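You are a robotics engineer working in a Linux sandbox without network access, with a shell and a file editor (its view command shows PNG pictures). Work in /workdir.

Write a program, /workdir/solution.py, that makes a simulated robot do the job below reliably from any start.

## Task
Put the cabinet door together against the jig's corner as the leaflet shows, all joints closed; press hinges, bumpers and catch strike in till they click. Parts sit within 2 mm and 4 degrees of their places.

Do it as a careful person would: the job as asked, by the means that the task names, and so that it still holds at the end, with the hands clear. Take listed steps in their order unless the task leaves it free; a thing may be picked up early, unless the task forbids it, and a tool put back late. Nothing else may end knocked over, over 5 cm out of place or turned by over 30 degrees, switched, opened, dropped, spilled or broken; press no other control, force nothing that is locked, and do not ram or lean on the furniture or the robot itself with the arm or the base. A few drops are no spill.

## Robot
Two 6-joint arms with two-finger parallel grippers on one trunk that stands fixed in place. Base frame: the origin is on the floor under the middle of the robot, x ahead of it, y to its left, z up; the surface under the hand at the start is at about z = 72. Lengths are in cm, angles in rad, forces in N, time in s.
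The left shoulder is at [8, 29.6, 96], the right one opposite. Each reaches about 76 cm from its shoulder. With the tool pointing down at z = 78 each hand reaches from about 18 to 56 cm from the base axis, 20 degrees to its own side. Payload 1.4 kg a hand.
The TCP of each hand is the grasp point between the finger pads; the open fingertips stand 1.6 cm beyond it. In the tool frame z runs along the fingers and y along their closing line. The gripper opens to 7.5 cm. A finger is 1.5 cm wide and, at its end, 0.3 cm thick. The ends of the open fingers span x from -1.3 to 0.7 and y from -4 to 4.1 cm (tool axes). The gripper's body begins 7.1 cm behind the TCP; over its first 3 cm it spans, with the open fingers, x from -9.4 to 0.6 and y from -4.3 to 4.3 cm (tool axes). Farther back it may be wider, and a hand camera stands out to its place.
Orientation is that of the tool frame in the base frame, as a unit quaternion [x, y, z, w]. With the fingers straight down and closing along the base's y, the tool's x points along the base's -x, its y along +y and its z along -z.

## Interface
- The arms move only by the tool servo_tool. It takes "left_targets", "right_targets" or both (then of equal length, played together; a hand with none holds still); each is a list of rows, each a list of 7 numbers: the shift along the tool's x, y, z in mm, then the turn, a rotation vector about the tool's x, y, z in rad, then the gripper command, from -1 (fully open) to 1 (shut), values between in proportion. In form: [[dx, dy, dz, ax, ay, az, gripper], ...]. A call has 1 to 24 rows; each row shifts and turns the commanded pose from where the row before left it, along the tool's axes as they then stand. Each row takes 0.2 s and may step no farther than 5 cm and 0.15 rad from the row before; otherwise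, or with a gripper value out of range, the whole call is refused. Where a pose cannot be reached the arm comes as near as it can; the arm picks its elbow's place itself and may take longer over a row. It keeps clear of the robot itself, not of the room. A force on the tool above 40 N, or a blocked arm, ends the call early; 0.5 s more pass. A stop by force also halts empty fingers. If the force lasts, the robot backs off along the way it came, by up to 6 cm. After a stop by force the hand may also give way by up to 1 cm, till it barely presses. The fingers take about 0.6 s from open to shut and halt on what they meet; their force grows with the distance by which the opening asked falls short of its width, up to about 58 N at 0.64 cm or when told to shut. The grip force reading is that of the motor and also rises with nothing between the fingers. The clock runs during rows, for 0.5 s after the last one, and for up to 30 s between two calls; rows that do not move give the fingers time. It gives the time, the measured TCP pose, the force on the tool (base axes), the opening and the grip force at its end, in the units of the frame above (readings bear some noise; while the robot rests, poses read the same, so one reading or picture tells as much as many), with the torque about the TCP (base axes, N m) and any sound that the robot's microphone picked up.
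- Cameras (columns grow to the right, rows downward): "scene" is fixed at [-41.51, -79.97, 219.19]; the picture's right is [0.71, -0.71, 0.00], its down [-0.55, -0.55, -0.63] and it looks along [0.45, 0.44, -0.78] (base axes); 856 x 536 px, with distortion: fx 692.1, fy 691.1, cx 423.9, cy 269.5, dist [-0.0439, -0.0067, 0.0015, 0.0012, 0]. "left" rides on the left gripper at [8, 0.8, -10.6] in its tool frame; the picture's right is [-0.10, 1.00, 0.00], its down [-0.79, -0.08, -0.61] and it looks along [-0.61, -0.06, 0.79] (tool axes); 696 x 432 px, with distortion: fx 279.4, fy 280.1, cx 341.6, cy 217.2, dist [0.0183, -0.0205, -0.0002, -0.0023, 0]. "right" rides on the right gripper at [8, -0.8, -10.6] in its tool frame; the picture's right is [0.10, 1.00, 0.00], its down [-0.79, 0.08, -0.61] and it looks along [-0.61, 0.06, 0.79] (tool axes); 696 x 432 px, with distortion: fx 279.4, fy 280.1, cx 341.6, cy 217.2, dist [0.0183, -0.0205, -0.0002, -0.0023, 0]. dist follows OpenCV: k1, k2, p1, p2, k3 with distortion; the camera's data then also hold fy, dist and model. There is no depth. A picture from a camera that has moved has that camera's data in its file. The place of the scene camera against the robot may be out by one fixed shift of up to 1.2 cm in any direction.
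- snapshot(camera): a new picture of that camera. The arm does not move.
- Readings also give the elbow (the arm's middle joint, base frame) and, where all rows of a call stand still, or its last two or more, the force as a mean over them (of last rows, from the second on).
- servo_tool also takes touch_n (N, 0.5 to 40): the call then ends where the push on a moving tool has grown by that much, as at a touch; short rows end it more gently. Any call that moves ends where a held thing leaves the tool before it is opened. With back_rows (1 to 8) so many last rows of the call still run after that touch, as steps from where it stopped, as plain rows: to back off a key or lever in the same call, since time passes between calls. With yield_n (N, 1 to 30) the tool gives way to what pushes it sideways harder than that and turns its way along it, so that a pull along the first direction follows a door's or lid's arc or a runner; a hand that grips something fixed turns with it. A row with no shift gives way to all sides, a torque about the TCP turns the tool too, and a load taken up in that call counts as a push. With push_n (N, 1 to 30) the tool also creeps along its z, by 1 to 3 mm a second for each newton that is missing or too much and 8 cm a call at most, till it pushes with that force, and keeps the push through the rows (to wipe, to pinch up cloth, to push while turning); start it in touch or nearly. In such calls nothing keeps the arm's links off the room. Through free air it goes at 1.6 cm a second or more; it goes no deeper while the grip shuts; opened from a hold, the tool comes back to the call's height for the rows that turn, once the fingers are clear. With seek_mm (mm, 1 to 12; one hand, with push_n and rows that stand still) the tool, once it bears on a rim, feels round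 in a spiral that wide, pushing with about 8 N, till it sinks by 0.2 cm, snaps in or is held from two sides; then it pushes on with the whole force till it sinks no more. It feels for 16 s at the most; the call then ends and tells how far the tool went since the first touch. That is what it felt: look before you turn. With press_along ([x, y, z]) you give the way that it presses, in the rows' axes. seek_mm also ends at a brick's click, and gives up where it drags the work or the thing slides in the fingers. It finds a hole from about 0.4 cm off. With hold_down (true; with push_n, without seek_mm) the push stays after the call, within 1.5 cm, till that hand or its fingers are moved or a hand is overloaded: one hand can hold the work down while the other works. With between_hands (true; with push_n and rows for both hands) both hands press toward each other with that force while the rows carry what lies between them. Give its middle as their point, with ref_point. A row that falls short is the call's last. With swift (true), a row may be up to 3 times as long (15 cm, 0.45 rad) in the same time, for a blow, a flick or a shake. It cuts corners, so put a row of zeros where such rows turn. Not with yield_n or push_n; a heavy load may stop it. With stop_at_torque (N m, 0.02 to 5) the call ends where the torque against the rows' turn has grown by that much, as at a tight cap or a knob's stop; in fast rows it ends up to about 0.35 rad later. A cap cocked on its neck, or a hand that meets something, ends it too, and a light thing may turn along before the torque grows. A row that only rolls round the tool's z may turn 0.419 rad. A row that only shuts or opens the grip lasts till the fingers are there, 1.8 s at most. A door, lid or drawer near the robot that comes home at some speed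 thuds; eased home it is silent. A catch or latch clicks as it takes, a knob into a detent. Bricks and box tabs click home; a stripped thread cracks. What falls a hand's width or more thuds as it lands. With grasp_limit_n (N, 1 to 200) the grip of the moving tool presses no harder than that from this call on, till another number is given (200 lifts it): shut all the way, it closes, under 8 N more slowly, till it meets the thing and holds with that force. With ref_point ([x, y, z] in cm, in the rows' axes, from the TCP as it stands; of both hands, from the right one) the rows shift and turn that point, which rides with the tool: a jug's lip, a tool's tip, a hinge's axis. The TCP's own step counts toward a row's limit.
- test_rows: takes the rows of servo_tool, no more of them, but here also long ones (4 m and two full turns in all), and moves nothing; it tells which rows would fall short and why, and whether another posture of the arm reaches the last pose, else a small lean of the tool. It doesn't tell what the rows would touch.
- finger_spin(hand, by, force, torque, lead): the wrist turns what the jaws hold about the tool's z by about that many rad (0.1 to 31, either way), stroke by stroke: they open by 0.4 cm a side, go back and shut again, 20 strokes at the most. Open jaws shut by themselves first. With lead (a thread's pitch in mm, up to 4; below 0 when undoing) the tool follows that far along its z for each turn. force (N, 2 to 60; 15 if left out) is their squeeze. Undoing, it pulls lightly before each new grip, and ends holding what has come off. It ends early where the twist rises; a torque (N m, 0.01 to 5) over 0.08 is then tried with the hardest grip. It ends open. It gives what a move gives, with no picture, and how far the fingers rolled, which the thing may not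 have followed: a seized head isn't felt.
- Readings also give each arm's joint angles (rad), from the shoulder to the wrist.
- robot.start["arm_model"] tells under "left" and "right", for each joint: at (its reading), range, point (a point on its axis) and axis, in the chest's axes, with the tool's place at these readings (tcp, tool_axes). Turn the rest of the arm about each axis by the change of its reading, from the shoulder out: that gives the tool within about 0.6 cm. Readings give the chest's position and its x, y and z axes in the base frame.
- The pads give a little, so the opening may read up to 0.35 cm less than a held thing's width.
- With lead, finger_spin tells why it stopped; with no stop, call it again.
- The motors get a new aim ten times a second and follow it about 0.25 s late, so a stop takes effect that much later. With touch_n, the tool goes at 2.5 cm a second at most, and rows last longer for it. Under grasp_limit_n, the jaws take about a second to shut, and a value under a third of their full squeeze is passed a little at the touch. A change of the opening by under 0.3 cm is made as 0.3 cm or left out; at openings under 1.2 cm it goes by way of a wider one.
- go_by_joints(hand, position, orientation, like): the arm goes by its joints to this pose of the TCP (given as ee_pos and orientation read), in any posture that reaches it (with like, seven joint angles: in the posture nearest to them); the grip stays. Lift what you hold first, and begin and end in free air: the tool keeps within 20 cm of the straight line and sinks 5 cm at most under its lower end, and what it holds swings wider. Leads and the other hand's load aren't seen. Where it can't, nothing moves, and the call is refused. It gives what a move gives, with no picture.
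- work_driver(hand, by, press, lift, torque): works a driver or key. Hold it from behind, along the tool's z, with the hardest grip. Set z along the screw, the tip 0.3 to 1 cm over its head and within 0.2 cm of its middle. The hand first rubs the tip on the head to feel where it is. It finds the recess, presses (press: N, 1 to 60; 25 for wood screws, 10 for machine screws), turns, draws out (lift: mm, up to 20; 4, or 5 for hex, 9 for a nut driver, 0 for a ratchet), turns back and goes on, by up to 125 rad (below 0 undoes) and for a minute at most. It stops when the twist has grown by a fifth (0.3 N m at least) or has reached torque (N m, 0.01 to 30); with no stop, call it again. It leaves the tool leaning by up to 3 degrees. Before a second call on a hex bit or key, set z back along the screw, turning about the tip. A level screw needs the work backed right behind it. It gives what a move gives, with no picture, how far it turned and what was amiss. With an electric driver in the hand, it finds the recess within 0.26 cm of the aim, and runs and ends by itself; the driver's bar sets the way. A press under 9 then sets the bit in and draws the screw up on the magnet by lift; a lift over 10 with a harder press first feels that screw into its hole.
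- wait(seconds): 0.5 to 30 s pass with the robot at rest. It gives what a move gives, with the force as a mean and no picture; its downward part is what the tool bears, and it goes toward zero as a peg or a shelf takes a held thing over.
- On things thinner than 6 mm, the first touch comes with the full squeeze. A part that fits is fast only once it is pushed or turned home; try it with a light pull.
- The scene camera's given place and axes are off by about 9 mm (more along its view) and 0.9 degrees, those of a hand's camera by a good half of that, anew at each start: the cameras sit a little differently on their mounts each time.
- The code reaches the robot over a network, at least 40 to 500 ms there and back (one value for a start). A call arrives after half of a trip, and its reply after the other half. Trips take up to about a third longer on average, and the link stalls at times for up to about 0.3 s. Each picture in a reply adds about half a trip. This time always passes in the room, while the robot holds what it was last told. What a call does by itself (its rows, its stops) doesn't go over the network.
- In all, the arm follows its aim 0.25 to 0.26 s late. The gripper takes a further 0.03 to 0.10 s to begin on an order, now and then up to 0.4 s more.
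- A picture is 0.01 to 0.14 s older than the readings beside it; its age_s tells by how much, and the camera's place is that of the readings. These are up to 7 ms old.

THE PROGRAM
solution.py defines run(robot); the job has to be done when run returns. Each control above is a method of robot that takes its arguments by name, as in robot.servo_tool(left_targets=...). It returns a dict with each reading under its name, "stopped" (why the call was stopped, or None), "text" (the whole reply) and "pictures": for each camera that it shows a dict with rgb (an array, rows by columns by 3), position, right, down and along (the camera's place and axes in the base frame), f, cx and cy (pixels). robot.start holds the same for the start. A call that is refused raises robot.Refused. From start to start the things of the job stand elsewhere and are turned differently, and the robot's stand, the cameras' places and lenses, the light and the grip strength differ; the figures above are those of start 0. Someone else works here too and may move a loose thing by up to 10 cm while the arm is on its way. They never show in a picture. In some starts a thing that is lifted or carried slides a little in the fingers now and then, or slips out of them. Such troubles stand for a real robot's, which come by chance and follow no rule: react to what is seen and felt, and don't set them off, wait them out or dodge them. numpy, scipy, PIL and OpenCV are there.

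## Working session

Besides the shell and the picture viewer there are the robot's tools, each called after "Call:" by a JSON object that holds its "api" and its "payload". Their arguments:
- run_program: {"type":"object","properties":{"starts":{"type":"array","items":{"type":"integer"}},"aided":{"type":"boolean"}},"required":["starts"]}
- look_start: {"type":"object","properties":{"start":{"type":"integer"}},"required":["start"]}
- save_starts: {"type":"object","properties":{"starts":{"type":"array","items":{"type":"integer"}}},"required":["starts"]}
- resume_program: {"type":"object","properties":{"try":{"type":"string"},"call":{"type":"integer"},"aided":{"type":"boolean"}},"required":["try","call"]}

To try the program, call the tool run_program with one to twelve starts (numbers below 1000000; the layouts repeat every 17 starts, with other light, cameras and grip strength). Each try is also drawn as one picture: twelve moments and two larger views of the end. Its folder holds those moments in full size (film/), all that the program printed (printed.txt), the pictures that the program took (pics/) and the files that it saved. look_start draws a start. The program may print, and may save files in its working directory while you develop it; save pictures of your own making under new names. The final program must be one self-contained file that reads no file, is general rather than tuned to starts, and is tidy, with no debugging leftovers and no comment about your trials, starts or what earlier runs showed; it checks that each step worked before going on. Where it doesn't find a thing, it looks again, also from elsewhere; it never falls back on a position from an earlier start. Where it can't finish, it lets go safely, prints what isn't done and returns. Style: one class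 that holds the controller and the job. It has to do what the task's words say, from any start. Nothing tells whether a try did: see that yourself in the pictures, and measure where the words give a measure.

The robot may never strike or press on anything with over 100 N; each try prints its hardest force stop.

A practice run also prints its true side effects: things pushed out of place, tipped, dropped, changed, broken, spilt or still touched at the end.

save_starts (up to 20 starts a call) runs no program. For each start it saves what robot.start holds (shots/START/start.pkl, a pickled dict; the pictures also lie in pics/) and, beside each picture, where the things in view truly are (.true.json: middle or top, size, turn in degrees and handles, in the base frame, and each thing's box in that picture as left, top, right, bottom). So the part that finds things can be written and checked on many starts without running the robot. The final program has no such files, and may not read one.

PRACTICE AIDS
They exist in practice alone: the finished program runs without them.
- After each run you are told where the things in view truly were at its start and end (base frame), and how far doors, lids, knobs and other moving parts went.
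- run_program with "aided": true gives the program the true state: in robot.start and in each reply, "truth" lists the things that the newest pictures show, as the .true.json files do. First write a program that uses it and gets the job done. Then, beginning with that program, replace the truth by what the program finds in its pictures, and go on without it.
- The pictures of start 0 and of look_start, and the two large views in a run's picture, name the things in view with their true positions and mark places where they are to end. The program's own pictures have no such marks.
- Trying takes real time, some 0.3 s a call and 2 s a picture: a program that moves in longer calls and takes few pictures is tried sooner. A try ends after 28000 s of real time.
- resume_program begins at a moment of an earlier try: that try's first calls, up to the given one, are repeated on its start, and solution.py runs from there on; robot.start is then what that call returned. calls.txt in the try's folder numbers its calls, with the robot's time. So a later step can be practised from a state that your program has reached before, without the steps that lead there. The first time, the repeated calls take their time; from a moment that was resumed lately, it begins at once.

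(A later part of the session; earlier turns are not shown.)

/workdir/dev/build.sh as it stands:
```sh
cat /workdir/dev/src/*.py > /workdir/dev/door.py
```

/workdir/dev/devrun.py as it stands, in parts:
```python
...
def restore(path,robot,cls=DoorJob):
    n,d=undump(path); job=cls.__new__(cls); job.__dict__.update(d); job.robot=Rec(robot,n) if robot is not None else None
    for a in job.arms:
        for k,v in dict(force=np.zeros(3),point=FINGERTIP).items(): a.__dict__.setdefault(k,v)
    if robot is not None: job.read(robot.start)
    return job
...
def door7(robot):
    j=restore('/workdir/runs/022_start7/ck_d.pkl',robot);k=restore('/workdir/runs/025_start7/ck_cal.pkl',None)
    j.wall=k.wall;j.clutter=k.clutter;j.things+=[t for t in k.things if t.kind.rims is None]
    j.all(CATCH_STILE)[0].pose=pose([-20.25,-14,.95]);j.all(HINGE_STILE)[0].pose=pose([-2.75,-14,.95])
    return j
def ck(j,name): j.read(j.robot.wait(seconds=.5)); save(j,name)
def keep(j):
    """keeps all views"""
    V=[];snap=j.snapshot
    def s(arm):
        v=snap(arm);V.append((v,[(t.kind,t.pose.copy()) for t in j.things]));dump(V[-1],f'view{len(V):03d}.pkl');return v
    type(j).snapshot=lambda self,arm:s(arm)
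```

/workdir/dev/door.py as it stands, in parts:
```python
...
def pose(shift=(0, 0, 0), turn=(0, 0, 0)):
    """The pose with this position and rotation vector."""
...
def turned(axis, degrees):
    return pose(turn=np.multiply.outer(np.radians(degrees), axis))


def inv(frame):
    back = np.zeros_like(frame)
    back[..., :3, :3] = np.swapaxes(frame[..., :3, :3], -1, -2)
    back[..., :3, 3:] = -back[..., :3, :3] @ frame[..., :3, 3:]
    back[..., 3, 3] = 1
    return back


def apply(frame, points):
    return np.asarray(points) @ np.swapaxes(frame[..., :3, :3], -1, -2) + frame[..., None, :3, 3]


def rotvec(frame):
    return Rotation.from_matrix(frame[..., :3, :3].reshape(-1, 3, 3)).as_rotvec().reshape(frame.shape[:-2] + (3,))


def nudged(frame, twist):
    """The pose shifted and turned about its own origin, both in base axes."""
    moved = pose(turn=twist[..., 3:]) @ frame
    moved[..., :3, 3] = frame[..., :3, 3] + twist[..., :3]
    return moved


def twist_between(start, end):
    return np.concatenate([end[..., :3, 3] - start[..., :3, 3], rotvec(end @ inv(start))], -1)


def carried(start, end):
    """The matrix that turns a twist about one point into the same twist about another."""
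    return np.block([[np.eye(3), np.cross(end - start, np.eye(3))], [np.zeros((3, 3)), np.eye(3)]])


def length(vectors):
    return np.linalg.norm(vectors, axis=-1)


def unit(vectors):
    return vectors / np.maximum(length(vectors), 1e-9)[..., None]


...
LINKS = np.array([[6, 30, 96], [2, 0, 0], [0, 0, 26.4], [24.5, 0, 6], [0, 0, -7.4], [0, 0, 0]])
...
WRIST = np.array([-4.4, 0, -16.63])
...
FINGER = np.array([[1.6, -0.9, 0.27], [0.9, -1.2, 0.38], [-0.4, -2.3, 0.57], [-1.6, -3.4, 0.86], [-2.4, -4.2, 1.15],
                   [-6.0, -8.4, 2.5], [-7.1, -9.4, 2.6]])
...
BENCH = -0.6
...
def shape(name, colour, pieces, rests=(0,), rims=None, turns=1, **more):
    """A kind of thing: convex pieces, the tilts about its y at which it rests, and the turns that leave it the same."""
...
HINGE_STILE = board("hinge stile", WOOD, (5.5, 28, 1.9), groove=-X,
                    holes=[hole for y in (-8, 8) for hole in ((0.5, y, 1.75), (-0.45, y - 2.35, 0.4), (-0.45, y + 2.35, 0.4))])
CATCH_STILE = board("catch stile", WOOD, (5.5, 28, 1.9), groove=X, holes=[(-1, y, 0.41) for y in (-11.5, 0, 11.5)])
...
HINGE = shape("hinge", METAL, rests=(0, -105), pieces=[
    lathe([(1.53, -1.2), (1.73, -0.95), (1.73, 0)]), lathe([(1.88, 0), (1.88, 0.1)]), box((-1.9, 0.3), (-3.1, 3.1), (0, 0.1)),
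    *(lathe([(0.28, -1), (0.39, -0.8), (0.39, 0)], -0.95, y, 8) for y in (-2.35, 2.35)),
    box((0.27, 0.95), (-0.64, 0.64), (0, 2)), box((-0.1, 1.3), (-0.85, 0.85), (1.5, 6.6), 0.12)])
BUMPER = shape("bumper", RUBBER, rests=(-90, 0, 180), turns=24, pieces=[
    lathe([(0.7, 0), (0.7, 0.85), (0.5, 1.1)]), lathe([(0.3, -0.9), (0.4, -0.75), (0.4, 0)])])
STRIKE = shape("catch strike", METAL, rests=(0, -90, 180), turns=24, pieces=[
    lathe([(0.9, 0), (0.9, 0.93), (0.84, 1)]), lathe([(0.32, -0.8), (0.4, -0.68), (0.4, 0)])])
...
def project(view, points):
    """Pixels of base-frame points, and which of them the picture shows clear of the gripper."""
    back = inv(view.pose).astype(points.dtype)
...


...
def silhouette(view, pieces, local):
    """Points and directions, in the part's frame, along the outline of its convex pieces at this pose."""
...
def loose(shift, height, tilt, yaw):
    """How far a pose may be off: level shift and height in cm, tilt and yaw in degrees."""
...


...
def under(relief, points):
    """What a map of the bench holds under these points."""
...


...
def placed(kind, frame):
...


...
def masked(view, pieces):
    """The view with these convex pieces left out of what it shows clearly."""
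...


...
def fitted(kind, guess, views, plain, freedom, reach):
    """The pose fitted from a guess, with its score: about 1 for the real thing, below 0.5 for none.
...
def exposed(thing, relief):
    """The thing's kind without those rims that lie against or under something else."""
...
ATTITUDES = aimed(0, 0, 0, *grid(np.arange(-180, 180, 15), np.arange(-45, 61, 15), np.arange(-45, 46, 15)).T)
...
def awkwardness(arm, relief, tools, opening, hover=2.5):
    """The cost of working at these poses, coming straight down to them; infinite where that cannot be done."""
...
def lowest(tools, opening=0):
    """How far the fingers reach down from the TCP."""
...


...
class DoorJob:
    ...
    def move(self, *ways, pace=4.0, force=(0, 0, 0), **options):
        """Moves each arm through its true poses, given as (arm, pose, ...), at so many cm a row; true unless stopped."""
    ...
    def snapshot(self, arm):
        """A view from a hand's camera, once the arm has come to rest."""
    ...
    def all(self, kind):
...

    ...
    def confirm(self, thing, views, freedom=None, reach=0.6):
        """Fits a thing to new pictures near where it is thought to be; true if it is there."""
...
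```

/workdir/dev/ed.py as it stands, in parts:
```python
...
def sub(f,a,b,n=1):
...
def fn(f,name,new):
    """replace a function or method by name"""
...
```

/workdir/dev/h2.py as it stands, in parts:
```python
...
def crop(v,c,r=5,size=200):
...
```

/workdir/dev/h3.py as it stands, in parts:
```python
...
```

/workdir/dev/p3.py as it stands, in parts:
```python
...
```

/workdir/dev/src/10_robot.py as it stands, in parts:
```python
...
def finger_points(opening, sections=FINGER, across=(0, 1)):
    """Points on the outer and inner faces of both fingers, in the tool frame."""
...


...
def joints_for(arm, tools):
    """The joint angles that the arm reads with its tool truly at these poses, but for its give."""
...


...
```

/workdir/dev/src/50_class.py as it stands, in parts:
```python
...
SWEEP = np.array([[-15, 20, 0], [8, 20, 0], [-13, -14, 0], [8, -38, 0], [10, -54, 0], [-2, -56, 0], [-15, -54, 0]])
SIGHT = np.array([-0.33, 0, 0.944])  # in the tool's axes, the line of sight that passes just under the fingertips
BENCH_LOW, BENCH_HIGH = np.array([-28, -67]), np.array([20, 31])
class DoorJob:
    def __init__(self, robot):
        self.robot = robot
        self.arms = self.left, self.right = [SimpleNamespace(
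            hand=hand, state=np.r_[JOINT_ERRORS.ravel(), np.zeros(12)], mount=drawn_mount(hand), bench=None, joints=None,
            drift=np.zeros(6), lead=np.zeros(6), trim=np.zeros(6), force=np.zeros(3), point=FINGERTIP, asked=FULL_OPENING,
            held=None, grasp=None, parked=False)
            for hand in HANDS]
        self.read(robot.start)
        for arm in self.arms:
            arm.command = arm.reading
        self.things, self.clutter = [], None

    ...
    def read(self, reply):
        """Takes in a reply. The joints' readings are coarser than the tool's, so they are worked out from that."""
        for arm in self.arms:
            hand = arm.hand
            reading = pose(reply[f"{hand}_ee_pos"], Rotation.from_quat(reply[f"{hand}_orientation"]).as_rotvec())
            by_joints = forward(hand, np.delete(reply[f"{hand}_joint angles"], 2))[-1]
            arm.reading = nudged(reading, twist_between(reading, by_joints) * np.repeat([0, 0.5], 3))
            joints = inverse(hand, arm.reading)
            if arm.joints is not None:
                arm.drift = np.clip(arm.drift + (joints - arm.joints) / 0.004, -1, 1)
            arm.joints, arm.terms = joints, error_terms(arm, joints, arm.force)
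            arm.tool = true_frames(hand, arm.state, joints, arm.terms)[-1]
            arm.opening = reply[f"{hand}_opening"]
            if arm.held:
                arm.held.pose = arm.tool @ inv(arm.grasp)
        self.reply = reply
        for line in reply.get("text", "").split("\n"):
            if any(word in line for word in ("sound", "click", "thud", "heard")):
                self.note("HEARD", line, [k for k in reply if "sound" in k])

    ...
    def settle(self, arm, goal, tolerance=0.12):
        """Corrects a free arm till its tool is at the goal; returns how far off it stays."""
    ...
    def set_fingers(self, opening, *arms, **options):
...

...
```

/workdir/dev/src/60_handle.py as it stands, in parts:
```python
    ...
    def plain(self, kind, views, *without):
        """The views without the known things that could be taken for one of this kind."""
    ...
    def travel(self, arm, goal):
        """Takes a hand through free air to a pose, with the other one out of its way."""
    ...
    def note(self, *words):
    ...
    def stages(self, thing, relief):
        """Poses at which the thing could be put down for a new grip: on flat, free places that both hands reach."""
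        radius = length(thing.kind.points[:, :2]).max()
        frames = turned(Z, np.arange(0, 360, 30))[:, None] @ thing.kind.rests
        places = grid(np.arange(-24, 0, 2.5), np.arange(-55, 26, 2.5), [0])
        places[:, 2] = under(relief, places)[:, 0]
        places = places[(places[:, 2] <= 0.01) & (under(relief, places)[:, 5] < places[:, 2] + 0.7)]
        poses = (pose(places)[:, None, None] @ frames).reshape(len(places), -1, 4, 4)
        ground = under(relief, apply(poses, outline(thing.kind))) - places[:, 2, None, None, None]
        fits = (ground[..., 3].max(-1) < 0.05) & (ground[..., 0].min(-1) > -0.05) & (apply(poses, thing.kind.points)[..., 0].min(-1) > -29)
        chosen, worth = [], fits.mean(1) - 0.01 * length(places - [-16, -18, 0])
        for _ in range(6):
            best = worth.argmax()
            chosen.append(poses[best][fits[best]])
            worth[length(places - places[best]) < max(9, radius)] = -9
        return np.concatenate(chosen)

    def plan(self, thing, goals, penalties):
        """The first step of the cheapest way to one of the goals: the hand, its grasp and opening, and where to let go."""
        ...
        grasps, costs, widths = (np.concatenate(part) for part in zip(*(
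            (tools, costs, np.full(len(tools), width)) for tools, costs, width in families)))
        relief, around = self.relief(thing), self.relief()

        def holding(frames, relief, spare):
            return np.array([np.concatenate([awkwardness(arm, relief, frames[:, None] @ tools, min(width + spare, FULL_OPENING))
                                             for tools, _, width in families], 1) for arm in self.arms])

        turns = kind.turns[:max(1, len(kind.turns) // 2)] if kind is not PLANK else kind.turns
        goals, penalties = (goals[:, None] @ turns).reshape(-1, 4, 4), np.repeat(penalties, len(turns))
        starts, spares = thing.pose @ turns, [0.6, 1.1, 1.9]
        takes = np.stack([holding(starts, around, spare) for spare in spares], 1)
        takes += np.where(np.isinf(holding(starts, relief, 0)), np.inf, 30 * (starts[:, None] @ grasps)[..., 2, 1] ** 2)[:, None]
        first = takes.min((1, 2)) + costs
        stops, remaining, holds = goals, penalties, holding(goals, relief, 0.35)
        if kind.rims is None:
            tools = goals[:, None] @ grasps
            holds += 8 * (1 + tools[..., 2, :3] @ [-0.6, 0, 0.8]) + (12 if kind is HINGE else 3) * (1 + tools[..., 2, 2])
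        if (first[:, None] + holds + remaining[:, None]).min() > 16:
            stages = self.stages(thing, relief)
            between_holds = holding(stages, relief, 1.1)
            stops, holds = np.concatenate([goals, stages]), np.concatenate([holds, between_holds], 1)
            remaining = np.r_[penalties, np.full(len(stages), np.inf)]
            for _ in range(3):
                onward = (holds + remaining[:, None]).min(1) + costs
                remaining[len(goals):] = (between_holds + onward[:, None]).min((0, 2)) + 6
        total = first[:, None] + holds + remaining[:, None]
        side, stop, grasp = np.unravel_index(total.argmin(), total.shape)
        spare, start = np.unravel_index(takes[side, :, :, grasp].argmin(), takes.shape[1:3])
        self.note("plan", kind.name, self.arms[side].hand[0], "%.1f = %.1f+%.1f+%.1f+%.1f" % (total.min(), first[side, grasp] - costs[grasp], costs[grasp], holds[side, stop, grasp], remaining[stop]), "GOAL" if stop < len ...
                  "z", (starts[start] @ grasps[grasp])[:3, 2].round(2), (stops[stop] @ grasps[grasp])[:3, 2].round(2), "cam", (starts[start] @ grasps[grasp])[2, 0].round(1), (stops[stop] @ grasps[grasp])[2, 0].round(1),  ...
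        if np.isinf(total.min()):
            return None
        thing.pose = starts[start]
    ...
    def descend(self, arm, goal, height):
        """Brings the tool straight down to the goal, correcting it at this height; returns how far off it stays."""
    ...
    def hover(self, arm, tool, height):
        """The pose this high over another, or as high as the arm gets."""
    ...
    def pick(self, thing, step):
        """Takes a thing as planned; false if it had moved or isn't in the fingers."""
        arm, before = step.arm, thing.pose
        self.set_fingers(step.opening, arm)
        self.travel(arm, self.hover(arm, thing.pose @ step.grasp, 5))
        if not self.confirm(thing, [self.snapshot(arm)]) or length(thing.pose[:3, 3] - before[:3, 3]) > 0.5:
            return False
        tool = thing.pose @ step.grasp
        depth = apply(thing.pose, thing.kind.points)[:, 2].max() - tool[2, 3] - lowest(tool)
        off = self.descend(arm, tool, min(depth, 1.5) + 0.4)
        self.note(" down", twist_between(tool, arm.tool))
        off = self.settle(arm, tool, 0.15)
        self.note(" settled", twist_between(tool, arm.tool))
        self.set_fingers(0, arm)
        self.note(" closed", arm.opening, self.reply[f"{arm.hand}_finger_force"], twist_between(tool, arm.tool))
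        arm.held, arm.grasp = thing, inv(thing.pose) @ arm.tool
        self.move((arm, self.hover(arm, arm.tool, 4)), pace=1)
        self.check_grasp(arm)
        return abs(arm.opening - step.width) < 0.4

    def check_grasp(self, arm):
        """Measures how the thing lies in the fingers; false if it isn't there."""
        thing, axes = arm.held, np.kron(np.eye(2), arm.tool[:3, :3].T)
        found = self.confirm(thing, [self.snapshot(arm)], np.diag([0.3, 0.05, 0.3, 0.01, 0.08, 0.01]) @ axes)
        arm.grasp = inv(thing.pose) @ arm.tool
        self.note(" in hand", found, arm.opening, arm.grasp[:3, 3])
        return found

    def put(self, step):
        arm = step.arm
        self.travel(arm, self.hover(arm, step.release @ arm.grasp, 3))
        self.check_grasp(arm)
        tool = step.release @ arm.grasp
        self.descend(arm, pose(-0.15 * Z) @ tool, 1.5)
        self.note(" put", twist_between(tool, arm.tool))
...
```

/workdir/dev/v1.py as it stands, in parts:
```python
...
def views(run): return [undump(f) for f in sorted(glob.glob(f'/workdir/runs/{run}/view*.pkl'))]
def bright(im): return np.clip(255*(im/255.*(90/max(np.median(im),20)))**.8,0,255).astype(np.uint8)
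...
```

View /workdir/v/a.png

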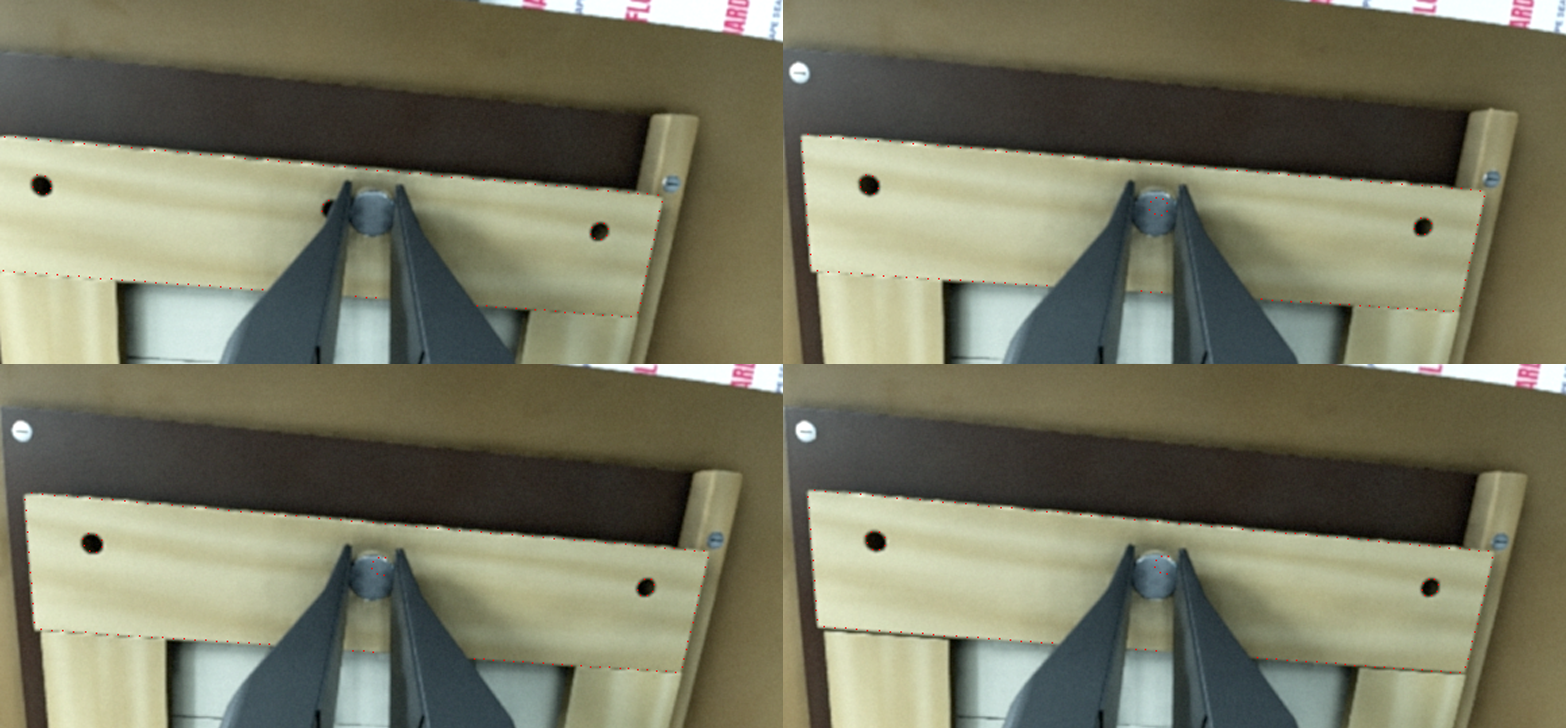

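```bash
cd /workdir/dev; cat > /workdir/solution.py <<'E'
import sys; sys.path.insert(0,'/workdir/dev')
from devrun import *
def run(robot):
    j=restore('/workdir/runs/028_start7/ck_i.pkl',robot); keep(j)
    s=j.step; arm=j.right; st=j.all(CATCH_STILE)[0]; t=arm.held
    up=pose(turn=rotvec(t.pose)*Z)
    def measure(set_z=False):
        v=j.snapshot(arm); j.confirm(st,[masked(v,placed(t.kind,t.pose))],loose(.4,.4,1,1),.5)
        hole=apply(st.pose,[[-1,0,.95]])[0]
        if set_z:
            t.pose=pose((hole[2]+.8-t.pose[2,3])*Z)@t.pose
            j.confirm(t,[v],loose(.3,0,0,0),.4); arm.grasp=inv(t.pose)@arm.tool
        return hole
    j.note=lambda *w:print(*w) if w[0]!='confirm' else None
    hole=measure(True);print(hole,t.pose[:3,3])
    tip=lambda:apply(t.pose,[[0,0,-.8]])[0]
    def at(p,tilt): return pose(p)@turned(Y,-tilt)@pose([0,0,.8])@up@arm.grasp
    aim=np.zeros(3)
    for tilt in (0,15):
      for off in (0,0,.1,-.1,.2,-.2,.3):
        p=hole+[-.25-tilt/100,off,.32*np.sin(np.radians(tilt))];tool=at(p+aim,tilt)
        j.move((arm,arm.tool),pace=.35) if arm.force.any() else None
        j.move((arm,pose([0,0,max(p[2]+.6-tip()[2],0)])@arm.tool,pose([.3,.5,1.2])@tool,pose(.5*Z)@tool,pose(-.15*Z)@tool),pace=.4)
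        a=tip()-hole; aim=aim-.4*(tip()-p)*[1,1,0]
        j.move((arm,pose(-.3*Z)@tool),force=[1,0,-2.5])
        j.move((arm,at(hole+[.2,off,-.4]+aim,tilt)),pace=.1,force=[1.5,0,-2.5])
        b=tip()-hole
        if tilt: j.move((arm,at(hole+[.1,off,-.6]+aim,0)),pace=.5,force=[.7,0,-2.5])
        else: j.move((arm,at(hole+[.1,off,-.6]+aim,0)),pace=.5,force=[.7,0,-2.5])
        c=tip()-hole
        h2=measure()
        print(tilt,off,'touch',a,'swept',b,'end',c,'seen',tip()-h2,j.reply['right_ft_force'])
        if c[2]>-.1: hole=h2
E
```

```text
(no output)
```

Call:
{"api": "resume_program", "payload": {"try": "028_start7", "call": 496}}

```text
start 7: the program ran to its end; ended at 996 s after 107 calls; force stops 0; side effects: pd strike is still touched; picture: runs/029_start7/film.png
truly, at the start (base frame, cm): hinge stile middle [40.6, 30.8, 72.9], turned -1.0 degrees; catch stile middle [37.5, 21.2, 72.9], turned -179.0 degrees; door rail middle [30.2, 39.6, 72.9], turned -101.0 degrees; door rail middle [54.0, 41.6, 72.9], turned -90.0 degrees; door plank middle [34.0, -21.6, 73.2], turned 4.0 degrees; door plank middle [35.8, -28.9, 73.2], turned 4.0 degrees; door plank middle [33.3, -36.6, 73.2], turned -4.0 degrees; cup hinge middle [52.1, -35.3, 73.1], turned 18.0 degrees; cup hinge middle [59.2, -45.1, 73.1], turned 178.0 degrees; press-in bumper middle [38.7, -44.2, 72.7], turned -24.0 degrees; catch strike middle [51.4, -28.1, 72.9], turned -115.0 degrees; press-in bumper middle [65.3, -31.5, 72.7], turned -179.0 degrees; leg socket middle [32.5, -58.5, 74.0], turned -97.0 degrees; leg socket middle [41.5, -58.5, 74.0], turned -82.0 degrees; leg socket middle [32.5, -67.5, 74.0], turned -85.0 degrees; leg socket middle [41.5,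 -67.5, 74.0], turned -93.0 degrees
truly, at the end (base frame, cm): hinge stile middle [49.0, 0.0, 73.5], turned -90.0 degrees; catch stile middle [31.5, -0.1, 73.5], turned -90.0 degrees; door rail middle [40.2, 11.5, 73.5], turned -90.0 degrees; door rail middle [40.2, -11.3, 73.5], turned 90.0 degrees; door plank middle [44.8, 0.1, 73.5], turned 90.0 degrees; door plank middle [40.4, 0.1, 73.5], turned 90.0 degrees; door plank middle [35.9, 0.1, 73.5], turned -90.0 degrees; cup hinge middle [52.1, -35.3, 73.1], turned 18.0 degrees; cup hinge middle [59.2, -45.1, 73.1], turned 178.0 degrees; catch strike middle [30.0, 0.3, 75.4], turned 144.0 degrees; door leaflet middle [63.4, 2.5, 85.3], turned -90.0 degrees
[-21.15 -13.92   2.05] [-20.88 -14.29   2.85]
0 0 touch [-0.1  -0.07  0.01] swept [ 0.33 -0.01 -0.53] end [ 0.18  0.08 -0.6 ] seen [ 0.13  0.02 -0.68] [-1.4, -0.2, 2.8]
0 0 touch [-0.29 -0.21  0.02] swept [ 0.3  -0.04 -0.6 ] end [ 0.2   0.06 -0.61] seen [ 0.14 -0.03 -0.68] [0.9, 0.9, 1.9]
0 0.1 touch [-0.19  0.19  0.  ] swept [0.15 0.2  0.01] end [0.09 0.23 0.03] seen [-0.01  0.24 -0.01] [1.1, 1.7, 5.0]
0 -0.1 touch [-0.26 -0.15 -0.04] swept [ 0.19 -0.07 -0.64] end [ 0.11  0.04 -0.61] seen [ 0.13  0.   -0.68] [2.1, 1.4, 1.5]
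0 0.2 touch [-0.17  0.22 -0.04] swept [ 0.05  0.29 -0.05] end [ 0.03  0.3  -0.05] seen [ 0.    0.31 -0.01] [0.3, 0.8, 3.6]
0 -0.2 touch [-0.39 -0.23 -0.02] swept [ 0.15 -0.18 -0.05] end [ 0.05 -0.16 -0.02] seen [ 0.09 -0.13 -0.02] [1.8, 1.4, 3.9]
0 0.3 touch [-0.18  0.27 -0.  ] swept [ 0.08  0.35 -0.05] end [ 0.06  0.37 -0.01] seen [ 0.01  0.35 -0.02] [1.6, 1.2, 3.3]
15 0 touch [-0.29 -0.02  0.01] swept [-0.09  0.03  0.  ] end [ 0.15  0.   -0.61] seen [ 0.15  0.01 -0.67] [-3.5, -1.7, 3.1]
15 0 touch [-0.3  -0.06  0.03] swept [-0.23  0.02 -0.01] end [-0.06  0.05 -0.07] seen [-0.06  0.03 -0.05] [-1.9, -1.3, 4.7]
15 0.1 touch [-0.23  0.11  0.05] swept [-0.14  0.12  0.02] end [ 0.14 -0.02 -0.63] seen [ 0.17  0.03 -0.68] [-2.1, -2.4, 3.8]
15 -0.1 touch [-0.48 -0.18 -0.01] swept [-0.39 -0.15  0.01] end [-0.32 -0.08 -0.02] seen [-0.37 -0.07 -0.02] [-2.3, -1.2, 4.4]
15 0.2 touch [-0.35  0.23  0.04] swept [-0.21  0.23  0.  ] end [-0.16  0.3   0.  ] seen [-0.12  0.32 -0.01] [-3.6, -1.2, 4.3]
restless 0.10630145812734855
15 -0.2 touch [-0.26 -0.16  0.  ] swept [-0.21 -0.11 -0.  ] end [-0.17  0.07 -0.01] seen [-0.14 -0.02 -0.05] [-0.2, 0.8, 4.9]
15 0.3 touch [-0.38  0.3  -0.  ] swept [-0.35  0.35 -0.03] end [-0.29  0.42 -0.03] seen [-0.3   0.43 -0.01] [-3.0, -2.1, 4.9]
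```

```bash
cd /workdir/dev; python3 - <<'E'
from v1 import *
V=views('029_start7');ims=[]
for i in (0,1,3,8):
    v,ts=V[i];f=[f for k,f in ts if k is STRIKE][0]
    im,M=crop(v,apply(f,[[0,0,.5]])[0],2.2,380);Mi=cv2.invertAffineTransform(M);im=bright(im)
    e=silhouette(v,STRIKE.pieces,inv(v.pose)@f);sp,ok=project(v,apply(f,e[:,0]))
    for p,o in zip(sp@Mi[:,:2].T+Mi[:,2],ok): cv2.circle(im,tuple(np.round(p).astype(int)),2,(255,0,0) if o else (0,0,255),-1)
    ims.append(im)
show(ims,4)
E
```

```text
(no output)
```

View /workdir/v/a.png

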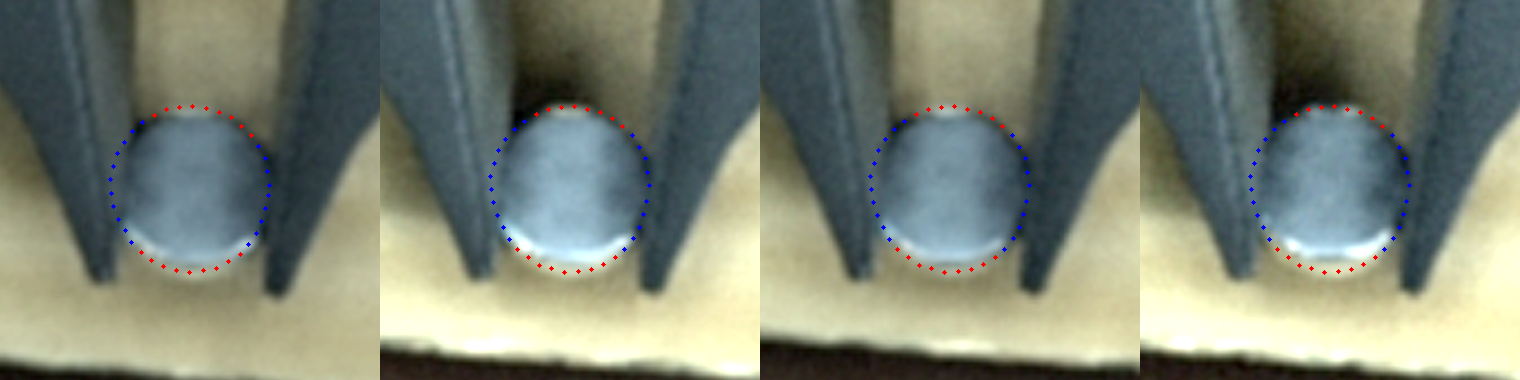

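```bash
cd /workdir/dev; cat > /tmp/e.py <<'E'
import sys; sys.path.insert(0,'/workdir/dev')
from ed import *
F='60_handle.py'
sub('50_class.py','''        for line in reply.get("text", "").split("\\n"):
''','''        self.clicks += "click" in reply.get("text", "")
        for line in reply.get("text", "").split("\\n"):
''')
sub('50_class.py','''        self.robot = robot
''','''        self.robot, self.clicks = robot, 0
''')
sub('devrun.py' if 0 else '50_class.py','SIGHT = np.array','RAY = unit(np.array([-8, 0, 11.6]))  # in the tool\'s axes, the line of sight to the fingertips\nSIGHT = np.array')
fn(F,'confirm','''
    def refit(self, thing, views, freedom, reach=0.6):
        """The pose near a thing's own that new pictures show it at, or None if it isn't there."""
        kind = exposed(thing, self.relief(thing))
        if kind.rims is not None:
            hardware = [piece for other in self.things if other.kind.rims is None for piece in placed(other.kind, other.pose)]
            views = [masked(view, hardware) for view in views]
        frame, score = fitted(kind, thing.pose, views, self.plain(kind, views, thing), freedom, reach)
        self.note("  fit", thing.kind.name, round(score, 2), twist_between(thing.pose, frame), frame[:3, 3])
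        return frame if score > 0.45 else None

    def confirm(self, thing, views, freedom=None, reach=0.6):
        """Updates a thing's pose from new pictures; true if it is there."""
        if freedom is None:
            freedom = loose(0.6, 0, 0, 4 if thing.kind.rims is not None else 10 * (abs(thing.pose[2, 2]) < 0.9 or thing.kind is HINGE))
        frame = self.refit(thing, views, freedom, reach)
        if frame is not None:
            thing.pose = frame
        return frame is not None
''')
sub(F,"places = places[(places[:, 2] <= 0.01) & (under(relief, places)[:, 5] < places[:, 2] + 0.7)]",
 "flat = np.isclose(places[:, 2], BENCH, atol=0.01) | np.isclose(places[:, 2], 0, atol=0.01)\n        places = places[flat & (under(relief, places)[:, 5] < places[:, 2] + 0.7)]")
sub(F,'''        turns = kind.turns[:max(1''','''        def shallow(frames, weight):
            return weight * (kind.rims is None) * (1 + (frames[:, None] @ grasps)[..., 2, :3] @ RAY) ** 2

        blind = 6 if kind is HINGE else 14
        turns = kind.turns[:max(1''')
sub(F,"30 * (starts[:, None] @ grasps)[..., 2, 1] ** 2)[:, None]","30 * (starts[:, None] @ grasps)[..., 2, 1] ** 2 + shallow(starts, blind))[:, None]")
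sub(F,'''            tools = goals[:, None] @ grasps
            holds += 8 * (1 + tools[..., 2, :3] @ [-0.6, 0, 0.8]) + (12 if kind is HINGE else 3) * (1 + tools[..., 2, 2])
''','''            holds += shallow(goals, 4) + (12 if kind is HINGE else 3) * (1 + (goals[:, None] @ grasps)[..., 2, 2])
''')
sub(F,"(between_holds + onward[:, None]).min((0, 2)) + 6","(between_holds + shallow(stages, blind) + onward[:, None]).min((0, 2)) + 8")
sub(F,".min() > 16:",".min() > 17:")
fn(F,'pick','''
    def touch(self, arm, tool):
        """Lowers the tool till it bears lightly on what it should meet at this pose; returns how much higher that is."""
        self.descend(arm, pose(-0.6 * Z) @ tool, 1.3)
        if arm.tool[2, 3] < tool[2, 3] - 0.35:
            self.move((arm, pose(-1.1 * Z) @ tool), pace=0.4)
        return arm.tool[2, 3] - tool[2, 3]

    def relax(self, arm):
        """Takes the force off the tool where it is."""
        arm.lead = np.zeros(6)
        self.move((arm, arm.tool))

    def lift(self, arm, height):
        self.move((arm, self.hover(arm, arm.tool, height)), pace=1)

    def pick(self, thing, step):
        """Takes a thing as planned; false if it lies too far from where the plan had it."""
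        arm, before, kind = step.arm, thing.pose, thing.kind
        self.set_fingers(step.opening, arm)
        self.travel(arm, self.hover(arm, thing.pose @ step.grasp, 5))
        if not self.confirm(thing, [self.snapshot(arm)]):
            raise RuntimeError(f"the {kind.name} isn't where it was")
        if length(twist_between(before, thing.pose) * np.repeat([1, 2.5], 3)) > 0.7:
            return False
        tool, heights = thing.pose @ step.grasp, apply(thing.pose, kind.points)[:, 2]
        tips = tool[2, 3] + lowest(tool)
        height = min(heights.max() - tips, 1.5) + 0.4
        if kind is BUMPER and tips < heights.min() + 0.6:
            self.descend(arm, tool, height)
            thing.pose = pose(self.touch(arm, pose((heights.min() - tips) * Z) @ tool) * Z) @ thing.pose
            self.note(" ground", thing.pose[2, 3] - before[2, 3])
            self.confirm(thing, [self.snapshot(arm)])
            tool, height = thing.pose @ step.grasp, 0.6
        self.descend(arm, tool, height)
        self.settle(arm, tool, 0.15)
        off = inv(tool) @ arm.tool
        self.set_fingers(0, arm)
        self.note(" closed", arm.opening, twist_between(tool, arm.tool))
        if abs(arm.opening + 0.1 - step.width) > 0.35:
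            self.set_fingers(step.opening, arm)
            raise RuntimeError(f"the fingers missed the {kind.name}")
        arm.held, arm.grasp = thing, step.grasp @ pose(off[:3, 3] * (X + Z), rotvec(off) * Y)
        self.lift(arm, 4)
        self.check_grasp(arm)
        return True
''')
fn(F,'check_grasp','''
    def check_grasp(self, arm):
        """Measures how the thing lies in the fingers. How far a small one is from the camera cannot be seen."""
        thing, zero = arm.held, np.zeros(3)
        size = length(thing.kind.points).max()
        pivot = 0.08 if size > 2 else 0.05 * (1 - (arm.grasp[2, :3] @ RAY) ** 2)
        freedom = np.array([[*0.3 * np.cross(Y, RAY), *zero], [*min(0.3, size / 50) * RAY, *zero], [*0.03 * Y, *zero],
                            [*zero, *0.005 * X], [*zero, *pivot * Y], [*zero, *0.005 * Z]]) @ np.kron(np.eye(2), arm.tool[:3, :3].T)
        found = self.confirm(thing, [self.snapshot(arm)], freedom @ carried(apply(arm.tool, [Z])[0], thing.pose[:3, 3]).T)
        arm.grasp = inv(thing.pose) @ arm.tool
        self.note(" in hand", found, arm.opening, arm.grasp[:3, 3])
        if arm.opening < 0.5:
            raise RuntimeError(f"the {thing.kind.name} has slipped out")
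''')
fn(F,'put','''
    def release(self, arm):
        """Lets go of the held thing where it is, and lifts the hand clear."""
        self.relax(arm)
        thing, arm.held = arm.held, None
        self.set_fingers(arm.opening + 0.7, arm)
        self.lift(arm, np.clip(apply(thing.pose, thing.kind.points)[:, 2].max() - arm.tool[2, 3] + 3, 4, 6))

    def put(self, step):
        arm, thing = step.arm, step.arm.held
        self.travel(arm, self.hover(arm, step.release @ arm.grasp, 3))
        self.check_grasp(arm)
        higher = self.touch(arm, step.release @ arm.grasp)
        self.note(" put", higher, twist_between(step.release, thing.pose))
        self.release(arm)
        thing.pose = nudged(step.release, twist_between(step.release, thing.pose) * [1, 1, 0, 0, 0, 1])
''')
fn(F,'carry','''
    def fetch(self, thing, goals, penalties):
        """Takes a thing in a grasp that gets it to one of the goals, putting it down on the way as needed."""
        for _ in range(7):
            step = self.plan(thing, goals, penalties)
            if step is None:
                break
            if self.pick(thing, step):
                if step.last:
                    return step
                self.put(step)
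        raise RuntimeError(f"no hand gets the {thing.kind.name} to its place")

    # ------------------------------------------------------------ hardware

    def insert(self, step, stile, seat):
        """Feels the held part into its hole by drawing it lightly across; the seat is a point in the stile's frame."""
        arm, thing = step.arm, step.arm.held
        self.travel(arm, self.hover(arm, step.release @ arm.grasp, 3))
        self.check_grasp(arm)
        tip, upright = thing.kind.points[:, 2].min() * Z, pose(turn=rotvec(inv(stile.pose) @ step.release))
        side = unit((step.release @ arm.grasp)[:3, 1] * (X + Y))
        way = np.cross(side, Z) * np.sign(np.cross(side, Z) @ (X + Y))
        frame, aim = stile.pose, np.zeros(3)

        def tool_at(shift, turn=(0, 0, 0)):
            return pose(shift + aim) @ frame @ pose(seat, turn) @ upright @ pose(-tip) @ arm.grasp

        def offset():
            return apply(thing.pose, [tip])[0] - apply(frame, [seat])[0]

        self.touch(arm, tool_at(-0.9 * way))
        for turn, aside in enumerate((0, 0, 0.12, -0.12, 0, 0.22, -0.22, 0.06, -0.06, 0.33, -0.33)):
            view = self.snapshot(arm)
            seen = self.refit(stile, [view], loose(0.4, 0.4, 0.5, 1))
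            frame = frame if seen is None else seen
            if turn == 0:
                thing.pose = pose(-offset()[2] * Z) @ thing.pose
                self.confirm(thing, [view], np.outer([0.3, 0.03], [1, 1, 1, 0, 0, 0]) * np.tile([way, side], 2), 0.4)
                arm.grasp = inv(thing.pose) @ arm.tool
            level = offset()[2]
            self.note(" at", offset() @ np.array([way, side, Z]).T, "turn", np.degrees(rotvec(thing.pose @ inv(frame @ upright))))
            start = aside * side - 0.35 * way
            self.relax(arm)
            self.move((arm, pose(0.6 * Z) @ arm.tool, tool_at(start + 0.5 * (side + way) + 1.2 * Z), tool_at(start + 0.5 * Z),
                       tool_at(start - 0.15 * Z)), pace=0.4)
            self.note(" touched", aside, offset() @ np.array([way, side, Z]).T)
            self.move((arm, tool_at(start - 0.3 * Z)), force=0.7 * way - 2 * Z)
            for drag in (1.3, 2, 3):
                self.move((arm, tool_at(start + drag * 0.45 * way - 0.45 * Z)), pace=0.1, force=drag * way - 2 * Z)
                self.note(" swept", offset() @ np.array([way, side, Z]).T)
                if offset()[2] < level - 0.12 or offset() @ way > 0.25:
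                    break
            for wiggle in np.radians([[0, 0, 0], [0, 0, 5], [0, 0, -5], 3 * side, -3 * side, 3 * way, -3 * way]):
                if offset()[2] > level - 0.12:
                    break
                self.move((arm, tool_at(offset() * (X + Y) - aim + (tip[2] - 0.1) * Z, wiggle)), pace=0.4, force=-2 * Z)
                self.note(" wiggled", offset() @ np.array([way, side, Z]).T)
                if offset()[2] < level + 0.42 * tip[2]:
                    return
            aim -= 0.5 * (offset() @ side - aside) * side
        raise RuntimeError(f"the {thing.kind.name} doesn't go into its hole")

    def bear_down(self, arm, tool):
        """Presses straight down at a pose, harder and harder till there is a click; true if there was one."""
        before = self.clicks
        for force in (6, 12, 17, 22, 26, 30, 34):
            free = self.move((arm, tool), force=-force * Z)
            self.note(" press", force, twist_between(tool, arm.tool)[:3], self.reply[f"{arm.hand}_ft_force"])
            if self.clicks > before or not free:
                break
        return self.clicks > before

    def press(self, thing):
        """Presses a bumper or the strike home with the shut fingertips; true if it clicked."""
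        top = thing.kind.points[:, 2].max() * Z
        tips = apply(ATTITUDES, finger_points(0, FINGER[:1], np.linspace(0, 1, 5)).reshape(-1, 3))
        weights = np.exp(-4 * (tips[..., 2:] - tips[..., 2:].min(1, keepdims=True)))
        pads = (tips * weights).sum(1) / weights.sum(1) * (X + Y) + np.outer(lowest(ATTITUDES), Z)
        tools, relief = pose(thing.pose[:3, 3] + top - pads) @ ATTITUDES, self.relief(thing)
        levers = length((apply(ATTITUDES, [WRIST + LINKS[4]])[:, 0] - pads)[:, :2])
        costs = [awkwardness(arm, relief, tools, 0) + levers + 10 * ATTITUDES[:, 2, 1] ** 2 + 3 * arm.parked
                 + np.abs(joints_for(arm, tools) - arm.joints).max(1) for arm in self.arms]
        hand, best = np.unravel_index(np.argmin(costs), np.shape(costs))
        arm = self.arms[hand]
        self.note(" pressing", arm.hand, ATTITUDES[best][:3, 2], np.min(costs))
        self.travel(arm, self.hover(arm, tools[best], 3))
        self.set_fingers(3, arm)
        if not self.confirm(thing, [self.snapshot(arm)]):
            raise RuntimeError(f"the {thing.kind.name} isn't in its hole")
        self.set_fingers(0, arm)
        tool = pose(thing.pose[:3, 3] + top - pads[best]) @ ATTITUDES[best]
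        self.descend(arm, pose(-0.2 * Z) @ tool, 1)
        clicked = self.bear_down(arm, pose(-0.2 * Z) @ tool)
        self.relax(arm)
        self.lift(arm, 4)
        return clicked

    def mount(self, thing, stile, seat):
        """Puts a piece of hardware into its hole and presses it home."""
        goal, before = stile.pose @ pose(seat), self.clicks
        step = self.fetch(thing, pose([[0, 0, 0 if thing.kind is HINGE else 0.4]]) @ goal, np.zeros(1))
        self.insert(step, stile, seat)
        if thing.kind is HINGE and self.clicks == before:
            self.bear_down(step.arm, pose(-0.2 * Z) @ step.arm.tool)
        self.release(step.arm)
        thing.pose = goal
        if self.clicks == before:
            self.press(thing)
''')
E
python3 /tmp/e.py; sh build.sh; sed -i "s/    if robot is not None: job.read(robot.start)/    job.__dict__.setdefault('clicks',0)\n    if robot is not None: job.read(robot.start)/" devrun.py
cat > /workdir/solution.py <<'E'
import sys; sys.path.insert(0,'/workdir/dev')
from devrun import *
def run(robot):
    j=door7(robot); keep(j)
    hs,cs=j.all(HINGE_STILE)[0],j.all(CATCH_STILE)[0]
    try:
        j.mount(j.all(STRIKE)[0],cs,np.array([-1,0,.95])); ck(j,'s')
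        j.mount(j.all(BUMPER)[1],cs,np.array([-1,-11.5,.95])); ck(j,'b')
        j.mount(j.all(HINGE)[1],hs,np.array([.5,8,.95])); ck(j,'h')
    except Exception:
        import traceback; traceback.print_exc(file=sys.stdout); ck(j,'x')
E
python3 p3.py 7
```

```text
layout 7 (51.4, 13.8)
hinge [ -0.1 -46.7   1.3] [ 0.3 -0.9 -0.3]
   hinge r 35.9 = 3.7+1.0+1.4+29.8 stage [ -1.5 -52.5   1.3] -0.3 z [-0.  0. -1.] [ 0. -0. -1.] cam -0.0 -0.0 w 1.7 1.9
   hinge r 21.8 = 4.9+2.3+2.5+12.1 stage [-21.5  17.5   0.6] 1.0 z [ 0.3  -0.53 -0.79] [-0.46  0.8  -0.38] cam 0.6 -0.9 w 1.7 1.1
   hinge l 4.8 = 1.7+1.5+1.6+0.0 GOAL [-2.2 -6.   2.4] 1.0 z [ 0.07 -0.11 -0.99] [ 0.13  0.   -0.99] cam -0.1 -0.1 w 1.7 1.9
hinge [  7.8 -61.6   1.3] [ 0.   1.  -0.3]
   hinge r 38.3 = 6.0+1.4+1.9+29.1 stage [ -1.5 -52.5   1.3] -0.3 z [-0.02 -0.71 -0.71] [ 0.35 -0.61 -0.71] cam -0.7 -0.7 w 1.7 1.9
   hinge r 21.1 = 4.9+2.3+1.6+12.3 stage [ -1.5 -52.5   0.6] 1.0 z [ 0.3  -0.53 -0.79] [-0.   -0.92 -0.38] cam 0.6 -0.9 w 1.7 1.1
   hinge r 5.0 = 2.4+1.0+1.6+0.0 GOAL [ -2.2 -22.    2.4] 1.0 z [ 0.    0.13 -0.99] [ 0.13  0.   -0.99] cam -0.1 -0.1 w 1.7 1.1
catch strike [  0.  -42.    0.2] [0. 0. 1.]
   catch strike r 3.0 = 1.2+0.5+1.3+0.0 GOAL [-21.2 -14.    2.3] 1.0 z [ 0.    0.26 -0.97] [-0.22  0.13 -0.97] cam 0.3 0.3 w 1.8 1.1
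bumper [-12.6 -58.1   0.1] [-0.9  0.4  0. ]
   bumper r 26.2 = 11.3+1.1+2.7+11.1 stage [ -1.5 -42.5   0.3] 1.0 z [ 0.65 -0.29 -0.71] [ 0.35  0.61 -0.71] cam -0.7 0.7 w 1.4 1.9
   bumper r 2.9 = 1.2+0.4+1.3+0.0 GOAL [-21.2  -2.5   2.4] 1.0 z [-0.   -0.26 -0.97] [-0.22  0.13 -0.97] cam 0.3 0.3 w 1.4 1.1
bumper [ 13.9 -45.4   0.1] [1. 0. 0.]
   bumper r 27.3 = 6.0+0.9+1.7+18.7 stage [-16.5   5.    0.1] 0.0 z [ 0.5   0.01 -0.87] [ 0.    0.5  -0.87] cam -0.5 -0.5 w 1.4 1.1
   bumper l 10.7 = 2.1+2.1+6.6+0.0 GOAL [-21.2 -25.5   2.4] 1.0 z [-0.   -0.61 -0.79] [ 0.4  -0.69 -0.61] cam 0.6 -0.8 w 1.4 1.1
```

Call:
{"api": "resume_program", "payload": {"try": "022_start7", "call": 437}}

```text
start 7: the program ran to its end; ended at 883 s after 131 calls; force stops 0; side effects: none; picture: runs/030_start7/film.png
truly, at the start (base frame, cm): hinge stile middle [40.6, 30.8, 72.9], turned -1.0 degrees; catch stile middle [37.5, 21.2, 72.9], turned -179.0 degrees; door rail middle [30.2, 39.6, 72.9], turned -101.0 degrees; door rail middle [54.0, 41.6, 72.9], turned -90.0 degrees; door plank middle [34.0, -21.6, 73.2], turned 4.0 degrees; door plank middle [35.8, -28.9, 73.2], turned 4.0 degrees; door plank middle [33.3, -36.6, 73.2], turned -4.0 degrees; cup hinge middle [52.1, -35.3, 73.1], turned 18.0 degrees; cup hinge middle [59.2, -45.1, 73.1], turned 178.0 degrees; press-in bumper middle [38.7, -44.2, 72.7], turned -24.0 degrees; catch strike middle [51.4, -28.1, 72.9], turned -115.0 degrees; press-in bumper middle [65.3, -31.5, 72.7], turned -179.0 degrees; leg socket middle [32.5, -58.5, 74.0], turned -97.0 degrees; leg socket middle [41.5, -58.5, 74.0], turned -82.0 degrees; leg socket middle [32.5, -67.5, 74.0], turned -85.0 degrees; leg socket middle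 [41.5, -67.5, 74.0], turned -93.0 degrees
truly, at the end (base frame, cm): hinge stile middle [49.0, 0.0, 73.5], turned -90.0 degrees; catch stile middle [31.0, -0.4, 73.5], turned -92.0 degrees; door rail middle [40.2, 11.5, 73.5], turned -90.0 degrees; door rail middle [40.2, -11.3, 73.5], turned 90.0 degrees; door plank middle [44.8, 0.1, 73.5], turned 90.0 degrees; door plank middle [40.4, 0.1, 73.5], turned 90.0 degrees; door plank middle [35.9, 0.1, 73.5], turned -90.0 degrees; cup hinge middle [52.1, -35.3, 73.1], turned 18.0 degrees; cup hinge middle [59.2, -45.1, 73.1], turned 178.0 degrees; press-in bumper middle [38.7, -44.2, 72.7], turned -24.0 degrees; catch strike middle [30.0, -0.4, 74.5], turned 137.0 degrees; press-in bumper middle [29.6, -11.9, 74.7], turned 124.0 degrees; leg socket middle [32.5, -58.5, 74.0], turned -97.0 degrees; leg socket middle [41.5, -58.5, 74.0], turned -82.0 degrees; leg socket middle [32.5, -67.5, 74.0], turned -85.0 degrees; leg socket middle [41.5, -67.5, 74.0], turned -93.0 degrees
dy; short by 0.6 cm and 0.017 rad)"]
[729]  press 17 [ 0.   -0.1   0.18] [1.5, 3.0, 1.3]
CHECKPOINT s call 479 t 733.3
[733] plan bumper r 28.8 = 6.0+2.2+1.4+19.1 stage [-16.5   5.    0.1] 0.0 z [ 0.5   0.01 -0.87] [ 0.    0.5  -0.87] cam -0.5 -0.5 w 1.4 1.9
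[745]   fit bumper 0.62 [ 0.44  0.1   0.   -0.   -0.    0.01] [ 13.94 -45.24  -0.04]
[760]  ground 0.2884115557246232
[762]   fit bumper 0.64 [ 0.03 -0.11  0.    0.   -0.    0.02] [ 13.97 -45.35   0.25]
[770]  closed 1.26 [-0.06  0.06 -0.02  0.    0.    0.  ]
[774]   fit bumper 0.79 [-0.04 -0.   -0.08 -0.    0.    0.  ] [ 13.88 -45.3    4.23]
[774]  in hand True 1.26 [ 1.29 -0.   -0.3 ]
[786]   fit bumper 0.59 [-0.   -0.08 -0.17 -0.    0.   -0.  ] [-16.35   4.77   2.93]
[786]  in hand True 1.26 [ 1.46  0.   -0.21]
[793]  put -0.07101415571239866 [ 0.07  0.15 -0.07  0.   -0.    0.  ]
[797] plan bumper l 11.1 = 2.1+2.1+6.9+0.0 GOAL [-21.2 -25.5   2.3] 1.0 z [-0.   -0.61 -0.79] [ 0.4  -0.69 -0.61] cam 0.6 -0.8 w 1.4 1.1
[813]   fit bumper 0.65 [-0.09 -0.06  0.   -0.   -0.    0.04] [-16.49   5.     0.1 ]
[827]  ground -0.19349422837852703
[828]   fit bumper 0.84 [ 0.07 -0.    0.    0.   -0.   -0.07] [-16.41   5.    -0.09]
[838]  closed 1.26 [-0.02  0.    0.   -0.    0.    0.  ]
[841]   fit bumper 0.59 [-0.   -0.04 -0.02  0.03 -0.   -0.  ] [-16.57   4.96   3.77]
[841]  in hand True 1.26 [ 1.26 -0.    1.27]
[850]   fit bumper 0.12 [-0.   -0.01  0.01 -0.01 -0.01 -0.  ] [-20.88 -25.53   5.29]
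[850]  in hand False 1.26 [ 1.26 -0.    1.27]
[855]   fit catch stile 0.73 [-0.07 -0.07  0.01 -0.   -0.    0.  ] [-20.32 -14.07   0.96]
[855]   fit bumper 0.09 [-0.03  0.05  0.    0.    0.    0.  ] [-20.59 -26.73   2.83]
[855]  at [-1.43  0.04 -0.  ] turn [-1.03 -0.55 -0.23]
[860]  touched 0 [-0.65  0.12  0.02]
[866]  swept [-0.37  0.05  0.06]
[869]  swept [ 0.43 -0.71 -0.49]
[871]  wiggled [-0.01 -0.89 -0.64]
[875]  pressing left [ 0.13 -0.22 -0.97] 4.9388839613658195
[882]   fit bumper 0.0 [0.21 0.25 0.   0.   0.   0.  ] [-21.04 -25.25   1.9 ]
Traceback (most recent call last):
  File "solution.py", line 8, in run
    j.mount(j.all(BUMPER)[1],cs,np.array([-1,-11.5,.95])); ck(j,'b')
    ~~~~~~~^^^^^^^^^^^^^^^^^^^^^^^^^^^^^^^^^^^^^^^^^^^^^^
  File "/workdir/dev/door.py", line 1670, in mount
    self.press(thing)
    ~~~~~~~~~~^^^^^^^
  File "/workdir/dev/door.py", line 1651, in press
    raise RuntimeError(f"the {thing.kind.name} isn't in its hole")
RuntimeError: the bumper isn't in its hole
CHECKPOINT x call 568 t 883.1
```

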